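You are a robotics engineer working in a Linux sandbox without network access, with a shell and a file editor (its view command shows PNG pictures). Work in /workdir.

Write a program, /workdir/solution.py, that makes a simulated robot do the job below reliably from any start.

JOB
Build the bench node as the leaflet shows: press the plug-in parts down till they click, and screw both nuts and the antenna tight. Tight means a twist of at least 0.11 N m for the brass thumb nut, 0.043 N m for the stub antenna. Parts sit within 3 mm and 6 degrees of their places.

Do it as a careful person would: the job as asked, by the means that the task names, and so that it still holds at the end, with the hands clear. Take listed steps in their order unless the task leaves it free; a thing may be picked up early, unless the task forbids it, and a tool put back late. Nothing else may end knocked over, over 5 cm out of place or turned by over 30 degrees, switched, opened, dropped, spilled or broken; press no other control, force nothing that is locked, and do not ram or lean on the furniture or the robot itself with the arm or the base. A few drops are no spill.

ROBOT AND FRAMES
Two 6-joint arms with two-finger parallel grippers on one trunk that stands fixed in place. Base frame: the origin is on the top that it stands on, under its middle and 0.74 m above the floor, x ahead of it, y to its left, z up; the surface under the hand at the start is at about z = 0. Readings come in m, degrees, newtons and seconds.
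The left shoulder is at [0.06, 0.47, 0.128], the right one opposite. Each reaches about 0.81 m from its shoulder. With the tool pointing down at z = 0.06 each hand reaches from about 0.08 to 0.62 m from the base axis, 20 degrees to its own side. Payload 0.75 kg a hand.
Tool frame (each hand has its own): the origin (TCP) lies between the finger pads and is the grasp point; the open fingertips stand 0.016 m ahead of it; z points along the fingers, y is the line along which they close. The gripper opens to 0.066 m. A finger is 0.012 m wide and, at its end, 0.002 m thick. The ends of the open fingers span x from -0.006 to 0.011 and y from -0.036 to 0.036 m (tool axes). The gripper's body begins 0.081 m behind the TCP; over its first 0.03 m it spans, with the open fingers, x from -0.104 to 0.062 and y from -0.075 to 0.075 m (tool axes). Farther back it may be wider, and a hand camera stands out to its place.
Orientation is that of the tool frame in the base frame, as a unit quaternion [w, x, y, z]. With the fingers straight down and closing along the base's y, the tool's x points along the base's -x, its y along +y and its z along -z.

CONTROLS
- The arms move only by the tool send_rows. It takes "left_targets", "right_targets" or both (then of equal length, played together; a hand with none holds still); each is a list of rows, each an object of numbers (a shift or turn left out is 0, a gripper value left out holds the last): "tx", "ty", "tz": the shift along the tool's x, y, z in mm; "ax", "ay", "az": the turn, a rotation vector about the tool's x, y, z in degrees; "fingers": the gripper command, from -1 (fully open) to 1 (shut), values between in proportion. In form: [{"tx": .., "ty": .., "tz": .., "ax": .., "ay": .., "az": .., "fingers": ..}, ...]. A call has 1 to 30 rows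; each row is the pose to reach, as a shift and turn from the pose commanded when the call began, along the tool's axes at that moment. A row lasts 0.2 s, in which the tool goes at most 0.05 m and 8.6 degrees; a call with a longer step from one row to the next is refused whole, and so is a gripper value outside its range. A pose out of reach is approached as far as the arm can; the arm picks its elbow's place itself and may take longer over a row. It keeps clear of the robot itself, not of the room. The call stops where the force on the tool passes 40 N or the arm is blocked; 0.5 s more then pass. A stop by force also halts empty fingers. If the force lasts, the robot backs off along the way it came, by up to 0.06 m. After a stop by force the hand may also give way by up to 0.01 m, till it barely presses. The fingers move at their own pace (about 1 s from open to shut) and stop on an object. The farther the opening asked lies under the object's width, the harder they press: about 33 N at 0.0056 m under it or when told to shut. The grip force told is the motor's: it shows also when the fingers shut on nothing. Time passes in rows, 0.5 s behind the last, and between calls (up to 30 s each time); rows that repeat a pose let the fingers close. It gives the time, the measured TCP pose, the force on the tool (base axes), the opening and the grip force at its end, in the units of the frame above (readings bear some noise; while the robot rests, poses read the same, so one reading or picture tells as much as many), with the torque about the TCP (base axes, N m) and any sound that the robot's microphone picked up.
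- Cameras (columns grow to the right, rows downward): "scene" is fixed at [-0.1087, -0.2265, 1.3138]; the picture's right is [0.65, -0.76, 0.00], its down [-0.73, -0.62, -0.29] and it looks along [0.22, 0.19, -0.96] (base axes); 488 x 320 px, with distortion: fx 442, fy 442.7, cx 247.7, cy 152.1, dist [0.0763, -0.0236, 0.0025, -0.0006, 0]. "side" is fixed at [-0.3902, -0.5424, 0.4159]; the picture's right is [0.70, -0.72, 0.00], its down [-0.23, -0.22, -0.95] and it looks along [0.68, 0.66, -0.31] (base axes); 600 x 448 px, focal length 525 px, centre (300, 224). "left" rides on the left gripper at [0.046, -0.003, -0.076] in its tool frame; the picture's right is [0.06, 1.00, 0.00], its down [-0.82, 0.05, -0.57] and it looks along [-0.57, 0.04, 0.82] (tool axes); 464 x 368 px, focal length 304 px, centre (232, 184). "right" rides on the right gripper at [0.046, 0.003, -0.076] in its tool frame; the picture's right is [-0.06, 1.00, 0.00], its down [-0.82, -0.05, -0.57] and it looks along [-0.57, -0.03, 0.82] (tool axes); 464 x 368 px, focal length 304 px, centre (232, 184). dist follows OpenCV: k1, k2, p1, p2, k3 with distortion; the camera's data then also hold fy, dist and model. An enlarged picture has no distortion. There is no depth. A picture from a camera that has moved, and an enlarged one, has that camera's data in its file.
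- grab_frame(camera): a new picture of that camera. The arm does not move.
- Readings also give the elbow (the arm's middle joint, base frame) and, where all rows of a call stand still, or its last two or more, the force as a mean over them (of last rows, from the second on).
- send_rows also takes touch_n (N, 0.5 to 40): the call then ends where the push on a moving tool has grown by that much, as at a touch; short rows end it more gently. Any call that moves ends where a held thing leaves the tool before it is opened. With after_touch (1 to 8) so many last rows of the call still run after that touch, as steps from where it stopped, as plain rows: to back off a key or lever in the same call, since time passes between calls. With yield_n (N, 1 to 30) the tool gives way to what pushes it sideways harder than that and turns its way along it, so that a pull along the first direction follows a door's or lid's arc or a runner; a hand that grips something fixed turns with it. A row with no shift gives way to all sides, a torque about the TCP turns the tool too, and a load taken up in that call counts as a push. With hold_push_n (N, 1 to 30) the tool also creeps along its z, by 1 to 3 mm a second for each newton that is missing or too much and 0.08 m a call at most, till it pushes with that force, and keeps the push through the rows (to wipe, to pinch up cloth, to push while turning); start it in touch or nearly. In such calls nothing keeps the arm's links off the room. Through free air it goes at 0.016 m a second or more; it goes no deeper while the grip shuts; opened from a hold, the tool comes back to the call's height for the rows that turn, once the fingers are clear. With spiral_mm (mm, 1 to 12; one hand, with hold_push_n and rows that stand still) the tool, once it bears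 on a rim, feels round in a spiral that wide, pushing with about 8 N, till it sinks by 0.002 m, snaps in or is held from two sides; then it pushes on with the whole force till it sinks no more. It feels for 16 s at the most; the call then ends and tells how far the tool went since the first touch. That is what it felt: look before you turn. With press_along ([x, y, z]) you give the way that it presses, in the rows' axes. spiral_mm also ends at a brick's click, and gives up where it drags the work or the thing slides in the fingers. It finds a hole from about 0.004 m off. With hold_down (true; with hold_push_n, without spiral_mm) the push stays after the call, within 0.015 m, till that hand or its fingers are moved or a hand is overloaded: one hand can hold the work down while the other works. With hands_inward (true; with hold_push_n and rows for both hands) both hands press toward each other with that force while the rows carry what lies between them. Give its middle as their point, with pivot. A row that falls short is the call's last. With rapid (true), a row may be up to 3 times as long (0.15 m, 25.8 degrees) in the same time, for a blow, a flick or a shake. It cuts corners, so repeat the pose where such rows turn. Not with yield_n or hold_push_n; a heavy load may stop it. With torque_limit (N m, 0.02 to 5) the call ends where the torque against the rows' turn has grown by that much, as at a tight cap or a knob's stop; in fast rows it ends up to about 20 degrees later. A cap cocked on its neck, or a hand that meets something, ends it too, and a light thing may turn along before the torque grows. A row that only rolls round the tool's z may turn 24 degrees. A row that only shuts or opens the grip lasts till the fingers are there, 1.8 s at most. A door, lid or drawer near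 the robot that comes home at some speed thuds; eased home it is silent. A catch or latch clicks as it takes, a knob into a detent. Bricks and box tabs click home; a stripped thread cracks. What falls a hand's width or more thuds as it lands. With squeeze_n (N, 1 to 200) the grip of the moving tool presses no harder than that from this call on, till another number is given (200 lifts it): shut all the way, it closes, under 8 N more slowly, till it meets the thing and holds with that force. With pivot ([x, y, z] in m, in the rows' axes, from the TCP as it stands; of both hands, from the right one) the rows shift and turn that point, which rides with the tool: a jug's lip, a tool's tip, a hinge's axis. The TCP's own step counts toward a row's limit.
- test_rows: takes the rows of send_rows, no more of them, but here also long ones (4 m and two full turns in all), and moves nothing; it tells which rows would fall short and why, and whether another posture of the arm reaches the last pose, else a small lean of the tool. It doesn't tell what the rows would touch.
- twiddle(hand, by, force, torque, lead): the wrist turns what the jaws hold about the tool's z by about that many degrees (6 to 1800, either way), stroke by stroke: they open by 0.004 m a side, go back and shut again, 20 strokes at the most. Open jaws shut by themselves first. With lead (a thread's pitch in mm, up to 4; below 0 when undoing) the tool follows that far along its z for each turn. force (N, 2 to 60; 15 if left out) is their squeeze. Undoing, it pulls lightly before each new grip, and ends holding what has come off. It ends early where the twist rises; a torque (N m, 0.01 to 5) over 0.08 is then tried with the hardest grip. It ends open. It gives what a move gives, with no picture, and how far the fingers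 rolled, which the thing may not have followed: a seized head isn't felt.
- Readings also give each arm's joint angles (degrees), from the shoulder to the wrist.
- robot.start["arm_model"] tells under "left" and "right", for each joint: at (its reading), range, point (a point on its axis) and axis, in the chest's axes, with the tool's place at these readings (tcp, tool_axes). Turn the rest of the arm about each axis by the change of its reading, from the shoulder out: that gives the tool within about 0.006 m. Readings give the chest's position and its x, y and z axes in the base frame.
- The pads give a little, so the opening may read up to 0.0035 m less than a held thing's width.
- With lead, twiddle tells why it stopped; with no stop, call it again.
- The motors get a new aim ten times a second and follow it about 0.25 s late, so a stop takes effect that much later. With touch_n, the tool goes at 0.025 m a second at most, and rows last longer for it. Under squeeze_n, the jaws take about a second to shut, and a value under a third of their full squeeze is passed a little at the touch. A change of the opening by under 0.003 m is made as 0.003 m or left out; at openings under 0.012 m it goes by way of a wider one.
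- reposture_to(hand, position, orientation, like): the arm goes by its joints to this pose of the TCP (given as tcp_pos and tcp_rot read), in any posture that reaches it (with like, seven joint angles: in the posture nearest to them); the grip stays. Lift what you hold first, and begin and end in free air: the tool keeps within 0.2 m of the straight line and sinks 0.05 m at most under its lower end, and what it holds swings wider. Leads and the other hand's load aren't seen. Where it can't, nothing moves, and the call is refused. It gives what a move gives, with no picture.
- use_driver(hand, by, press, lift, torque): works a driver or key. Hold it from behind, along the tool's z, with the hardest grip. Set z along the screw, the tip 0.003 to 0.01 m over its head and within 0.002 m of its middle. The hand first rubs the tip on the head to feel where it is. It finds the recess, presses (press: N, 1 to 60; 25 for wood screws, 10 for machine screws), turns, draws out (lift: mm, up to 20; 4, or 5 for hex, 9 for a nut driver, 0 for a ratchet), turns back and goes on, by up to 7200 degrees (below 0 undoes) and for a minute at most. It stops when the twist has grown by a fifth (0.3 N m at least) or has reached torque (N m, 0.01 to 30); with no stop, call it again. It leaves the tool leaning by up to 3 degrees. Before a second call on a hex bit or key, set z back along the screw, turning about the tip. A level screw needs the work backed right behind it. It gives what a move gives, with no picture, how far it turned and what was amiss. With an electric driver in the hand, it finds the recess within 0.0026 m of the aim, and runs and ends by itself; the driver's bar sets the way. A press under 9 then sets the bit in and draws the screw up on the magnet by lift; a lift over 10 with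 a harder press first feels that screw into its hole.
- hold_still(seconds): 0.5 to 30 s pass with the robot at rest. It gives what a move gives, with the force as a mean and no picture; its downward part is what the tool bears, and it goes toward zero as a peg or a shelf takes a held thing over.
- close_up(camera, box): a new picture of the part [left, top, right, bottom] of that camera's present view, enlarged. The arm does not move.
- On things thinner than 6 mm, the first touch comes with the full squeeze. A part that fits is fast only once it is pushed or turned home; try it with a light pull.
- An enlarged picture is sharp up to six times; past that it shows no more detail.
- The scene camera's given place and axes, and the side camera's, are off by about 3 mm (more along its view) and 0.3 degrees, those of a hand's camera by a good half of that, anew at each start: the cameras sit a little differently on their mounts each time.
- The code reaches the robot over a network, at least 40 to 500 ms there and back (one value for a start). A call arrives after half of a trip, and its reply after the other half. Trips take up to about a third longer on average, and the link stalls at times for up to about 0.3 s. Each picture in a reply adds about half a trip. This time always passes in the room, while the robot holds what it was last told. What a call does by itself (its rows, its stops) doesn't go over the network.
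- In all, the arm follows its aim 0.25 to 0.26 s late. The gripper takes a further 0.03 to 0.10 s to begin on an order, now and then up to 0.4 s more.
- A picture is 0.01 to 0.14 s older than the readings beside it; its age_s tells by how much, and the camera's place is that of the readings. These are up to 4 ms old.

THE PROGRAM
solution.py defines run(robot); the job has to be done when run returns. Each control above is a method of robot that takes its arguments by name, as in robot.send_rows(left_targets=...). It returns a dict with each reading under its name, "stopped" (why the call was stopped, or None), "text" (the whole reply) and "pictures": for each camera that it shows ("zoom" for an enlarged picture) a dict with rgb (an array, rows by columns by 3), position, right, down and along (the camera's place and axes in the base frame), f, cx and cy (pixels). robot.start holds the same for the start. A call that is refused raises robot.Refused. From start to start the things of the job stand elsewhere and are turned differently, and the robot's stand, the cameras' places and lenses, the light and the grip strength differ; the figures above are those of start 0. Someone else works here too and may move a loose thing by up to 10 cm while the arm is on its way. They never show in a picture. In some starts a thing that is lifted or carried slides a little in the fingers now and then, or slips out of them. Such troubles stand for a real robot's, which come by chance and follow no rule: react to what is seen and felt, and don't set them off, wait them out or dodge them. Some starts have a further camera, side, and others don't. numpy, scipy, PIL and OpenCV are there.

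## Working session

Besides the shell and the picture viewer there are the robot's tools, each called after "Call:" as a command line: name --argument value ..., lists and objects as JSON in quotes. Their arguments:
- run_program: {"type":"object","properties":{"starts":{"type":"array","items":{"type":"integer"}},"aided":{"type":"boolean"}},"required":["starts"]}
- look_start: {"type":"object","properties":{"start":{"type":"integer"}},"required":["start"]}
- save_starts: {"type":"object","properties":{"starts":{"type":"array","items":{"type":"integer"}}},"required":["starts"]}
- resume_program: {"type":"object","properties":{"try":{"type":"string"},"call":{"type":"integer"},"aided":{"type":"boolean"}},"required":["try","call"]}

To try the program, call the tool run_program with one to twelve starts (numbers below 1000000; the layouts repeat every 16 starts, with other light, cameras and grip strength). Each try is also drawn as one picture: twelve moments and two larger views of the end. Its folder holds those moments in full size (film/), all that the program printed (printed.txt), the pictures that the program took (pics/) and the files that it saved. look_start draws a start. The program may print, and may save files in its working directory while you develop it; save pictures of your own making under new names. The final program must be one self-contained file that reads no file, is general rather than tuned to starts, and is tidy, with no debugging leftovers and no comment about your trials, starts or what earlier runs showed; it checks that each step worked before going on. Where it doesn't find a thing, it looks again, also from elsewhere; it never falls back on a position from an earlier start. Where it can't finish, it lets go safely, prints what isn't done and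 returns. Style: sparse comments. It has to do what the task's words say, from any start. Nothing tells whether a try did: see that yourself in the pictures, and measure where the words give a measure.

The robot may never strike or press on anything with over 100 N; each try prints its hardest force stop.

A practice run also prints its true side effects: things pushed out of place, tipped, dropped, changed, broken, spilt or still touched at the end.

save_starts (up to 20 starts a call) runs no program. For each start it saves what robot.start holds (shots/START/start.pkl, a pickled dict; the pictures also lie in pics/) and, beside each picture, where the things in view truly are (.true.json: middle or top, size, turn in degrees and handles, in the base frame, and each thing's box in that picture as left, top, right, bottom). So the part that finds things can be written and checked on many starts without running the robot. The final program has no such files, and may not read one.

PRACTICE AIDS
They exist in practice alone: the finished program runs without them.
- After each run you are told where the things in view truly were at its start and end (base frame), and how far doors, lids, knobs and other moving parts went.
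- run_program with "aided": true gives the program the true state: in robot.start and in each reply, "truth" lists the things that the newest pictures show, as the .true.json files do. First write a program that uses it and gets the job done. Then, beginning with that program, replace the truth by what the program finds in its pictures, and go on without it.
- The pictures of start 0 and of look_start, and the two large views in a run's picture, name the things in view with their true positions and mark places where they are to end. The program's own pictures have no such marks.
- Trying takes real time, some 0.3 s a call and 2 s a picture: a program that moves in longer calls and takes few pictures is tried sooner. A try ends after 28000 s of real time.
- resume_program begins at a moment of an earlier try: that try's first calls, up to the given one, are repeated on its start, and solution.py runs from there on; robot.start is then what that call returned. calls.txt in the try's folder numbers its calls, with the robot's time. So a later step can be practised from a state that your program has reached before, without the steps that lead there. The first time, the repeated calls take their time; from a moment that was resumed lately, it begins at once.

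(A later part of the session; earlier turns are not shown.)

```bash
cd /workdir && cat > lg.sh <<'E'
#!/bin/bash
# lg.sh RUN START N : last N useful lines
sed 's/^\[\([0-9]*\) [0-9]*s c[0-9]*\]/\1/' runs/$1_start$2/log.txt | grep -v -E "poise|^  File|^    [a-z~^A-Z]|^ *[~^]+$|Traceback" | cut -c1-150 | sed 's/  */ /g' | tail -n $3
E
chmod +x lg.sh; for s in 0 13 8; do echo "== $s"; ./lg.sh 022 $s 9; done; for s in 2 6 7; do echo "== $s"; ./lg.sh 022 $s 8; done
```

```text
== 0
64 #18 check node sup 0.84 len 527 d [-0.65 0.74 -0.25] [ 0.4 -0.17 0.04]
66 #19 check node sup 0.83 len 550 d [ 0.27 -0.19 0.17] [ 0.04 -0.06 -0.06]
68 #20 check computer board sup 0.75 len 799 d [ 0.1 0.17 -0.72] [-0.13 -0. -0.04]
70 #21 check computer board sup 0.79 len 795 d [-0.27 -0.26 -0.18] [-0.06 0.19 0. ]
73 pick miss [-0.89 0.31 0.08] force [-0.8 2.9 0.1]
74 gripped computer board 56.80 58 32.90 force [-1.71 3.42 0.44] moved [-1.05 0.5 -0. ]
75 reply send_rows stopped in row 7 (left hand): the held thing left the tool; the commanded pose is now the measured one
<run_path>.Trouble: stopped in row 7 (left hand): the held thing left the tool; the commanded pose is now the measured one

== 13
63 checkpoint 0 call 63
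63 ===== computer board
63 plan chassis right final True cost 0.09 0.00 lean 0.59 w 3
65 #18 check chassis sup 0.82 len 293 d [-2.41 3.74 -0.24] [ 0.97 -0.14 -0.29]
67 #19 check chassis sup 0.73 len 230 d [-0.58 0.34 0.14] [ 0.32 0.13 -0.06]
71 pick miss [-0.13 -0.23 -2.48] force [ 0.4 -1.3 9. ]
72 gripped chassis 10.50 3 25.90 force [-1.48 -2.08 10.17] moved [ 1.86 -0.44 -2.71]
<run_path>.Trouble: the fingers missed the chassis

== 8
195 #55 check node sup 0.95 len 264 d [ 0.11 0.16 -0.32] [-0.09 -0.05 0.01]
195 #56 height controller board sup 0.89 len 642 d [-0.45 0.38 -0.1 ] [0.16 0.2 0.58]
195 left at -0.10
203 push 15 [-3.56 18.27 -0.65] [-0.18 0.46 12.33]
204 push 24 [-3.61 18.21 -0.79] [ 4.88 -12.95 23.6 ]
205 push 31 [-3.72 18.25 -0.93] [ 6.14 -15.49 30.87]
206 reply send_rows stopped in row 6 (left hand): the force on the tool passed its limit at 40 N (the readings are from after the stop); the command
<run_path>.Trouble: stopped in row 6 (left hand): the force on the tool passed its limit at 40 N (the readings are from after the stop); the commanded

== 2
287 turn 127.70 lag 0.25 raw 0.075 net 0.035 [ 0.8 -1.61 3.74] 17.70
288 turn 150.71 lag 0.25 raw 0.038 net -0.002 [ 0.73 -1.5 3.71] 17.70
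289 turn 169.70 lag 0.30 raw 0.036 net -0.004 [ 0.65 -1.5 3.61] 17.70
293 #77 check node sup 0.57 len 461 d [-1.37 -0.15 0.48] [-0.4 1.57 -0.46]
297 relocated chassis [252. -28. -0.2]
299 #78 first chassis sup 0.71 len 700 d [ 1.44 -4.91 -0.4 ] [-0.09 0.31 -0.73]
<run_path>.Trouble: no grip takes the nut to its place

== 6
256 turn 126.21 lag 0.57 raw -0.008 net -0.048 [-1.71 2.13 2.36] 17.70
257 turn 149.11 lag 0.67 raw 0.014 net -0.026 [-2.58 2.77 2.39] 17.40
258 turn 169.40 lag 0.60 raw 0.015 net -0.025 [-3.06 2.83 2.52] 17.40
262 #72 check node sup 0.56 len 620 d [ 1.97 -2.26 -3.42] [-0.24 0.28 -2.54]
266 relocated chassis [ 214. -135. -0.2]
268 #73 first chassis sup 0.74 len 649 d [ 2.73 -0.83 0.45] [0.24 0.6 0.43]
<run_path>.Trouble: no grip takes the nut to its place

== 7
301 turn 160.10 lag 0.34 raw 0.017 net -0.019 [ 0.28 -1.89 3.47] 17.40
302 turn 169.67 lag 0.33 raw -0.002 net -0.035 [ 0.34 -1.81 3.38] 17.40
306 #87 check node sup 0.64 len 492 d [-0.68 1.6 0.04] [-0.84 -0.83 -1.44]
306 #88 height nut sup 0.50 len 79 d [ 0.55 -0.33 4.83] [0.41 0.39 0.02]
310 relocated chassis [ 198. -118. -0.2]
313 #89 first chassis sup 0.75 len 662 d [ 1.48 -1.57 -0.73] [ 0.27 -0.28 179.51]
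<run_path>.Trouble: no grip takes the nut to its place
```

```bash
cd /workdir && for s in 4 9 10; do echo "== $s"; ./lg.sh 022 $s 22; done
```

```text
== 4
394 miss [1.14 0.02 1.17]
397 turn -147.38 lag 0.26 raw 0.010 net -0.030 [-0.11 -0.02 -0.06] 17.70
398 turn -124.10 lag -0.02 raw 0.021 net -0.019 [-0.16 -0.12 -0.02] 17.40
399 turn -101.41 lag 0.28 raw 0.021 net -0.019 [-0.43 0.44 -0.1 ] 17.40
400 turn -78.69 lag 0.57 raw 0.050 net 0.010 [-0.57 0.75 -0.15] 17.40
401 turn -55.51 lag 0.39 raw 0.050 net 0.010 [-0.66 1.27 -0.14] 17.40
402 turn -32.37 lag 0.24 raw 0.019 net -0.021 [-0.97 2.08 -0.43] 17.40
403 turn -9.78 lag 0.66 raw 0.070 net 0.030 [-1.01 2.23 -0.46] 17.40
408 turn 13.00 lag -0.14 raw 0.169 net -0.076 [-1.01 2.13 -0.52] 17.40
412 turn 35.13 lag 0.74 raw 0.231 net 0.060 [-0.85 2.47 -0.65] 17.70
416 turn 41.32 lag 0.54 raw 0.250 net 0.073 [-0.7 2.34 -0.85] 17.70
420 turn 47.49 lag 0.38 raw 0.259 net 0.089 [-0.44 2.46 -1.23] 17.70
424 turn 53.20 lag 0.67 raw 0.280 net 0.106 [-0.25 2.62 -1.3 ] 17.70
428 turn 59.41 lag 0.46 raw 0.240 net 0.136 [ 0.56 2.71 -1.77] 18.20
432 turn 65.30 lag 0.57 raw 0.250 net 0.090 [ 1.5 2.35 -1.88] 18.50
436 turn 71.12 lag 0.75 raw 0.229 net 0.099 [ 2.27 2.33 -2.06] 18.70
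437 turn 77.70 lag 0.17 raw -0.010 net -0.050 [ 3.25 1.28 -1.97] 18.50
441 turn 100.38 lag 0.48 raw 0.230 net 0.116 [ 5.56 -1.49 -2.66] 16.40
442 turn 106.82 lag 0.05 raw 0.010 net -0.030 [ 5.46 -2.08 -2.9 ] 15.90
443 reply send_rows stopped in row 3 (right hand): the held thing left the tool; the commanded pose is now the measured one
<run_path>.Trouble: stopped in row 3 (right hand): the held thing left the tool; the commanded pose is now the measured one

== 9
361 #77 check node sup 0.90 len 384 d [-0.8 0.74 -0.16] [ 0.04 -0.01 -0.06]
361 #78 height nut sup 0.96 len 78 d [ 0.26 -0.03 0.54] [ 0.17 0.37 -0.02]
361 regrip 0.54 [-0.06 0.53 0.38]
361 miss [-0.06 0.53 0.38]
364 turn -147.54 lag 0.55 raw -0.004 net -0.034 [-0.22 0.1 0.44] 18.90
365 turn -124.02 lag 0.03 raw 0.030 net -0.000 [-0.07 0.09 0.33] 18.90
366 turn -101.43 lag 0.44 raw 0.045 net 0.015 [-0.06 0.16 0.35] 18.90
367 turn -78.32 lag 0.34 raw 0.028 net -0.002 [-0.17 0.07 0.27] 18.90
368 turn -55.30 lag 0.31 raw 0.038 net 0.008 [-0.16 0.03 0.23] 18.90
369 turn -32.31 lag 0.32 raw 0.087 net 0.057 [-0.24 0.04 0.13] 18.90
370 turn -26.31 lag 0.32 raw -0.001 net -0.031 [-0.23 -0.01 0.15] 18.90
371 turn -3.52 lag 0.53 raw 0.077 net 0.047 [-0.34 -0.06 0.11] 18.90
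376 turn 2.87 lag -0.20 raw 0.123 net -0.017 [-0.38 -0.08 0.11] 18.90
377 turn 25.79 lag -0.12 raw -0.056 net -0.086 [-1.13 0.07 -0.82] 18.40
381 turn 48.48 lag 0.19 raw 0.182 net 0.031 [-1.79 0.63 -1.87] 17.70
385 turn 71.19 lag 0.48 raw 0.219 net 0.094 [-2.52 2.19 -2.23] 18.40
386 turn 77.30 lag 0.38 raw 0.030 net 0.000 [-2.88 3.24 -2.49] 18.20
390 turn 100.09 lag 0.59 raw 0.153 net 0.057 [-2.31 5.15 -2.75] 16.80
391 turn 106.41 lag 0.27 raw 0.030 net -0.001 [-2.21 4.52 -3.02] 16.70
392 reply send_rows stopped in row 3 (left hand): the held thing left the tool; the commanded pose is now the measured one
<run_path>.Trouble: stopped in row 3 (left hand): the held thing left the tool; the commanded pose is now the measured one

== 10
391 miss [0.17 0. 0.96]
394 turn -146.07 lag 0.34 raw 0.038 net 0.000 [-0.13 -0.13 -0.26] 19.00
395 turn -122.81 lag 0.07 raw -0.011 net -0.050 [-0.37 -0.19 -0.29] 19.00
396 turn -100.20 lag 0.47 raw 0.078 net 0.040 [-0.61 -0.21 -0.31] 19.00
397 turn -77.20 lag 0.47 raw 0.049 net 0.010 [-0.92 -0.15 -0.3 ] 19.00
398 turn -54.10 lag 0.37 raw -0.012 net -0.050 [-1.19 -0.21 -0.37] 19.00
399 turn -31.00 lag 0.27 raw 0.039 net 0.000 [-2.14 1.41 -0.59] 19.00
400 turn -8.20 lag 0.46 raw 0.069 net 0.030 [-2.34 1.67 -0.64] 19.00
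405 turn 14.80 lag -0.04 raw 0.151 net -0.015 [-2.5 1.95 -0.72] 19.00
406 turn 37.03 lag 0.73 raw 0.101 net 0.062 [-1.23 3.83 -1.77] 17.70
410 turn 42.99 lag 0.76 raw 0.149 net 0.069 [-1.07 4.24 -2.55] 17.70
414 turn 48.91 lag 0.85 raw 0.198 net 0.090 [-0.79 4.34 -2.65] 17.70
418 turn 55.12 lag 0.63 raw 0.212 net 0.101 [-0.59 4.43 -2.65] 17.70
422 turn 61.00 lag 0.75 raw 0.261 net 0.087 [ 0.25 4.6 -2.8 ] 18.20
426 turn 66.90 lag 0.85 raw 0.141 net 0.052 [ 1.21 4.91 -2.81] 18.20
427 turn 73.31 lag 0.45 raw 0.098 net 0.058 [ 2.46 5.15 -3.07] 17.90
431 turn 79.61 lag 0.14 raw 0.112 net -0.033 [ 3.32 4.76 -3.06] 17.40
435 turn 102.22 lag 0.53 raw 0.170 net 0.078 [ 3.36 4.29 -3.61] 16.10
436 turn 108.50 lag 0.25 raw -0.061 net -0.101 [ 3.37 3.92 -3.62] 14.30
437 reply send_rows stopped in row 3 (right hand): the held thing left the tool; the commanded pose is now the measured one
<run_path>.Trouble: stopped in row 3 (right hand): the held thing left the tool; the commanded pose is now the measured one
```

```bash
cd /workdir && ls && wc -l src/*.py dev/*.py && cat build.py
```

```text
build.py
dev
lg.sh
mont.py
old
pics
runs
shots
solution.py
src
start0
truthtab.py
    80 src/a_geom.py
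    53 src/b_kin.py
   155 src/c_shape.py
   215 src/d_parts.py
   278 src/e_vision.py
   245 src/f_arm.py
   215 src/g_plan.py
    43 src/h_sight.py
   151 src/i_bench.py
   190 src/j_fitting.py
   109 src/k_job.py
    50 dev/aided.py
    55 dev/base0.py
    51 dev/bundle.py
    91 dev/collect.py
     7 dev/data.py
    55 dev/debug.py
    52 dev/dims.py
    17 dev/e1.py
    27 dev/e2.py
    22 dev/e3.py
    67 dev/fing.py
    44 dev/init_poses.py
    36 dev/kin0.py
    44 dev/kinid.py
    27 dev/load.py
    28 dev/nodebench.py
    87 dev/pm.py
    16 dev/rectify.py
    19 dev/stiff.py
    39 dev/x1.py
    10 dev/x1a.py
    20 dev/x2.py
    21 dev/x2a.py
    18 dev/x3.py
    27 dev/x4.py
    19 dev/x5.py
    30 dev/x6.py
    22 dev/x7.py
    16 dev/x8.py
    18 dev/x9.py
  2769 total
import glob,sys
src=''.join(open(f).read() for f in sorted(glob.glob('/workdir/src/*.py')))
if sys.argv[1:]==['final']:
    src=''.join(l for l in src.splitlines(True) if not l.rstrip().endswith('#D')).rstrip()+'\n'
else:
    opts=dict(a.split('=') for a in sys.argv[1:] if '=' in a)
    src+=f"RESUME={opts['resume'].split(':') if 'resume' in opts else None}\nLAST={opts.get('last',12)}\nSKIP=[{opts.get('skip','')}]\nSWEEP={opts.get('sweep',0)}\n"
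    src+=''.join(open(f'/workdir/dev/{n}.py').read()+'\n' for n in ['debug']+[a for a in sys.argv[1:] if '=' not in a])
open('/workdir/solution.py','w').write(src)
```

```bash
cd /workdir && cat src/a_geom.py src/b_kin.py src/c_shape.py
```

```text
"""Builds the bench node. Lengths are in mm, angles in degrees, poses are 4 x 4 matrices."""
import itertools

import cv2
import numpy as np
from scipy.ndimage import maximum_filter
from scipy.spatial import ConvexHull
from scipy.spatial.transform import Rotation

# ---------------------------------------------------------------- geometry

X, Y, Z = np.eye(3)
DOWN = np.diag([-1.0, 1.0, -1.0])
norm = np.linalg.norm


def unit(v):
    return v / (norm(v, axis=-1, keepdims=True) + 1e-12)


def rot(vector):
    return cv2.Rodrigues(np.radians(np.asarray(vector, float)))[0]


def rotvec(R):
    return np.degrees(Rotation.from_matrix(R[:3, :3]).as_rotvec())


def pose(R=None, p=(0, 0, 0)):
    T = np.eye(4)
    if R is not None:
        T[:3, :3] = R
    T[:3, 3] = p
    return T


def shift(x=0.0, y=0.0, z=0.0):
    return pose(None, (x, y, z))


def turn(vector):
    return pose(rot(vector))


def inv(T):
    return pose(T[:3, :3].T, -T[:3, :3].T @ T[:3, 3])


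def apply(T, points):
    return np.asarray(points, float) @ T[:3, :3].T + T[:3, 3]


def angle(a, b):
    return np.degrees(np.arccos(np.clip(unit(a) @ unit(b), -1, 1)))


def wrap(a):
    return (a + 180.0) % 360.0 - 180.0


def heading(v):
    return np.degrees(np.arctan2(v[1], v[0]))


def swing(a, b):
    """The shortest rotation that takes direction a to direction b."""
    axis = np.cross(a, b)
    if norm(axis) < 1e-9:
        axis = np.cross(a, X if abs(unit(a)[0]) < 0.9 else Y)
    return rot(unit(axis) * angle(a, b))


def blend(A, B, share):
    return pose(rot(rotvec(B[:3, :3] @ A[:3, :3].T) * share) @ A[:3, :3], A[:3, 3] + share * (B[:3, 3] - A[:3, 3]))


def gap(A, B):
    return norm(A[:3, 3] - B[:3, 3]), norm(rotvec(A[:3, :3] @ B[:3, :3].T))


# ---------------------------------------------------------------- kinematics

SIDE = {"left": 1, "right": -1}
JOINT_AXES = np.array([Z, Y, Y, X, Y, X])
LINKS = np.array([[0, 0, 0], [59.55, 0, 300], [200, 0, 0], [100, 0, 0], [104.7, 0, 0], [95, 0, 0]])
FLANGE = np.array([[0, 0, 1], [0, 1, 0], [-1, 0, 0.0]])
# Narrower than the joints' ranges where the arm would meet the robot or stretch its elbow or wrist.
LIMITS = {"left": np.array([[-76, 30], [-90, 70], [12, 150], [-150, 150], [8, 126], [-175, 175.0]]),
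          "right": np.array([[-30, 76], [-90, 70], [12, 150], [-150, 150], [8, 126], [-175, 175.0]])}


def shoulder(side):
    return np.array([60.0, 470.0 * SIDE[side], 128.0])


def chain(side, q):
    """The tool's pose, and a point on and the direction of each joint's axis."""
    p, R, points, axes = shoulder(side), np.eye(3), [], []
    for j in range(6):
        points.append(p)
        axes.append(R @ JOINT_AXES[j])
        R = R @ rot(JOINT_AXES[j] * (q[j] - (90 if j == 2 else 0)))
        p = p + R @ LINKS[j]
    return pose(R @ FLANGE, p), np.array(points), np.array(axes)


def jacobian(side, q, point):
    """The shift of a point that rides on the tool, and the tool's turn, for one degree of each joint."""
    _, points, axes = chain(side, q)
    return np.r_[np.radians(np.cross(axes, point - points)).T, axes.T]


def solve_joints(side, T):
    """Joint angles for a pose or a stack of poses, with the elbow up and the wrist unflipped; NaN out of reach."""
    wrist = T[..., :3, 3] - T[..., :3, 2] * LINKS[4:, 0].sum() - shoulder(side)
    upper, fore, span = norm(LINKS[1]), LINKS[2:4, 0].sum(), norm(wrist, axis=-1)
    span = np.where((span > 60) & (span < upper + fore - 0.1), span, np.nan)
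    crook = np.arctan2(LINKS[1, 0], LINKS[1, 2])
    swivel = np.arctan2(wrist[..., 1], wrist[..., 0])
    lift = np.arccos(wrist[..., 2] / span) - np.arccos((upper ** 2 + span ** 2 - fore ** 2) / (2 * upper * span)) - crook
    bend = np.pi + crook - np.arccos((upper ** 2 + fore ** 2 - span ** 2) / (2 * upper * fore))
    c, s, cp, sp = np.cos(swivel), np.sin(swivel), np.sin(lift + bend), -np.cos(lift + bend)
    forearm = np.stack([c * cp, s * cp, -sp, -s, c, 0 * c, c * sp, s * sp, cp], -1).reshape(c.shape + (3, 3))
    M = forearm @ T[..., :3, :3] @ FLANGE.T
    return np.degrees(np.stack([swivel, lift, bend, np.arctan2(M[..., 1, 0], -M[..., 2, 0]),
                                np.arccos(np.clip(M[..., 0, 0], -1, 1)), np.arctan2(M[..., 0, 1], M[..., 0, 2])], -1))


def joint_room(side, q):
    """How far each joint is from its nearer limit."""
    return np.nan_to_num(np.minimum(q - LIMITS[side][:, 0], LIMITS[side][:, 1] - q), nan=-99)


# ---------------------------------------------------------------- shapes

# Colour under the light that gives the bench its own, and how far that colour can be trusted.
PAINTS = {
    "bench": ((100, 135, 172), 1.0), "metal": ((205, 207, 208), 0.2), "white": ((225, 225, 220), 0.6),
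    "black": ((38, 38, 40), 0.9), "grey": ((135, 138, 145), 0.6), "brass": ((190, 155, 45), 0.8),
    "pcb": ((48, 125, 62), 0.9), "navy": ((42, 46, 84), 0.8), "red": ((195, 45, 50), 1.0),
    "orange": ((225, 112, 45), 1.0), "green": ((45, 160, 100), 1.0), "hole": ((60, 70, 80), 0.0),
    "slate": ((78, 78, 82), 0.8), "finger": ((25, 25, 25), 0.9),
}
PAINT = {name: i for i, name in enumerate(PAINTS)}
COLOUR = np.array([c for c, _ in PAINTS.values()], np.float32)
TRUST = np.array([t for _, t in PAINTS.values()])


class Solid:
    """A convex piece. Only edges with weight are matched in pictures."""

    def __init__(self, points, paint, fillet=0.0, weight=1.0):
        hull = ConvexHull(np.asarray(points, float))
        self.paint, self.corners = PAINT[paint], hull.points[hull.vertices]
        normals = hull.equations[:, :3]
        self.planes = hull.equations[np.unique(hull.equations.round(5) + 0.0, axis=0, return_index=True)[1]]
        i, k = np.nonzero(hull.neighbors > np.arange(len(normals))[:, None])
        j = hull.neighbors[i, k]
        ends = [hull.points[hull.simplices[i, (k + n) % 3]] for n in (1, 2)]
        edges = np.c_[ends[0], ends[1], normals[i], normals[j], np.tile([fillet, weight], (len(i), 1))]
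        keep = ((normals[i] * normals[j]).sum(1) < 0.9999) & (norm(ends[0] - ends[1], axis=1) > 0.1)
        if np.ptp(self.corners, axis=0).min() < 0.1:
            thin = np.ptp(self.corners, axis=0).argmin()
            keep &= ends[0][:, thin] > self.corners[:, thin].mean()
        self.edges = edges[keep & (weight > 0)]

    def moved(self, T):
        other = object.__new__(Solid)
        R = T[:3, :3]
        other.paint, other.corners = self.paint, apply(T, self.corners)
        normals = self.planes[:, :3] @ R.T
        other.planes = np.c_[normals, self.planes[:, 3] - normals @ T[:3, 3]]
        e = self.edges
        other.edges = np.c_[apply(T, e[:, :3]), apply(T, e[:, 3:6]), e[:, 6:9] @ R.T, e[:, 9:12] @ R.T, e[:, 12:]]
        return other


def moved(solids, T):
    return [s.moved(T) for s in solids]


def corners(solids):
    return np.concatenate([s.corners for s in solids])


def layer(outline, z):
    return [(x, y, z) for x, y in outline]


def rect(x, y, sx, sy):
    return [(x + i * sx / 2, y + j * sy / 2) for i, j in ((-1, -1), (1, -1), (1, 1), (-1, 1))]


def circle(x, y, r, n=24):
    r *= 1 + 3.3 / n ** 2
    return [(x + r * np.cos(a), y + r * np.sin(a)) for a in np.arange(n) * 2 * np.pi / n]


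def prism(outline, z0, z1, paint, **kw):
    return Solid(layer(outline, z0) + layer(outline, z1), paint, **kw)


def box(x, y, sx, sy, z0, z1, paint, **kw):
    return prism(rect(x, y, sx, sy), z0, z1, paint, **kw)


def lathe(x, y, profile, paint, **kw):
    return Solid([p for r, z in profile for p in layer(circle(x, y, r), z)], paint, **kw)


def rod(x, y, r, z0, z1, paint, **kw):
    return lathe(x, y, [(r, z0), (r, z1)], paint, **kw)


def decal(outline, z, paint, **kw):
    return prism(outline, z, z + 0.02, paint, **kw)


def socket(x, y, sx, sy, wall, lead, z0, z1, paint):
    """Four walls with a lead-in round an opening of sx by sy."""
    rings = [(rect(x, y, sx + 2 * grow, sy + 2 * grow), z)
             for grow, z in ((0, z0), (0, z1 - lead), (lead, z1), (wall, z1), (wall, z0))]
    return [Solid([(*ring[k % 4], z) for ring, z in rings for k in (i, i + 1)], paint) for i in range(4)]


def cast(solids, eye, rays):
    """Where rays from the eye first meet the solids: distance (in ray lengths), paint, normal, solid."""
    depth, paint = np.full(len(rays), np.inf), np.zeros(len(rays), int)
    normal, which = np.zeros((len(rays), 3)), np.full(len(rays), -1)
    if not len(rays):
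        return depth, paint, normal, which
    frame = swing(unit(rays).mean(0), Z)
    seen = rays @ frame.T
    u, v = seen[:, 0] / seen[:, 2], seen[:, 1] / seen[:, 2]
    for n, solid in enumerate(solids):
        c = (solid.corners - eye) @ frame.T
        if c[:, 2].min() > 1:
            (u0, v0), (u1, v1) = (c[:, :2] / c[:, 2:]).min(0), (c[:, :2] / c[:, 2:]).max(0)
            near = np.flatnonzero((u >= u0) & (u <= u1) & (v >= v0) & (v <= v1))
        else:
            near = np.arange(len(rays))
        if not len(near):
            continue
        slope = rays[near] @ solid.planes[:, :3].T + 1e-12
        t = -(solid.planes[:, :3] @ eye + solid.planes[:, 3]) / slope
        entries = np.where(slope < 0, t, -np.inf)
        face = entries.argmax(1)
        enter = entries[np.arange(len(near)), face]
        hit = (enter < np.where(slope > 0, t, np.inf).min(1)) & (enter > 0) & (enter < depth[near])
        at = near[hit]
        depth[at], paint[at], normal[at], which[at] = enter[hit], solid.paint, solid.planes[face[hit], :3], n
    return depth, paint, normal, which


def outline(solids, eye, pixel, others=(), spacing=5.0):
    """Points on the edges that show from the eye, with their direction, weight and the paints beside them."""
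    e = np.concatenate([s.edges for s in solids])
    facing = [(e[:, k:k + 3] * (eye - e[:, :3])).sum(1) > 0 for k in (6, 9)]
    rim = facing[0] != facing[1]
    keep = rim | (facing[0] & ((e[:, 6:9] * e[:, 9:12]).sum(1) < 0.87))
    e, rim = e[keep], rim[keep]
    along = e[:, 3:6] - e[:, :3]
    length = norm(np.cross(along, unit(e[:, :3] - eye)), axis=1) / (pixel * spacing)
    count = np.maximum(np.round(length), 1).astype(int)
    k = np.repeat(np.arange(len(e)), count)
    share = (np.arange(len(k)) - np.repeat(np.cumsum(count) - count, count) + 0.5) / count[k]
    points, along, e, rim = e[k, :3] + along[k] * share[:, None], unit(along[k]), e[k], rim[k]
    weight = e[:, 13] * np.minimum(length / count, 1.3)[k]
    across = unit(np.cross(points - eye, along))
    mitre = e[:, 6:9] + e[:, 9:12]
    flip = np.where((across * mitre).sum(1) < 0, -1, 1)[:, None]
    across, along = across * flip, along * flip
    probes = np.r_[points - across * pixel * 0.6, points + across * pixel * 0.6]
    depth, paint, normal, which = cast(list(solids) + list(others), eye, probes - eye)
    n = len(points)
    depth = (np.minimum(depth, 9.0) - 1) * norm(probes - eye, axis=1)
    shown = np.minimum(depth[:n], depth[n:]) > -0.5 - 2.5 * pixel
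    contrast = paint[:n] != paint[n:]
    shaded = ((normal[:n] * normal[n:]).sum(1) < 0.87) | (np.abs(depth[:n] - depth[n:]) > 1 + 5 * pixel)
    fillet = e[:, 12:13]
    points = points + fillet * (np.where(rim[:, None], across, unit(mitre))
                                - mitre / (1 + (e[:, 6:9] * e[:, 9:12]).sum(1))[:, None])
    dark = np.maximum(COLOUR[paint[:n]], COLOUR[paint[n:]]).max(1) < 50
    weight = weight * np.where(dark, 0.2, np.where(contrast, 1.0, np.where(fillet[:, 0] > 0, 0.3, 0.5)))
    keep = shown & (contrast | shaded) & (which[:n] < len(solids))
    return points[keep], across[keep], weight[keep], paint[:n][keep], paint[n:][keep]
```

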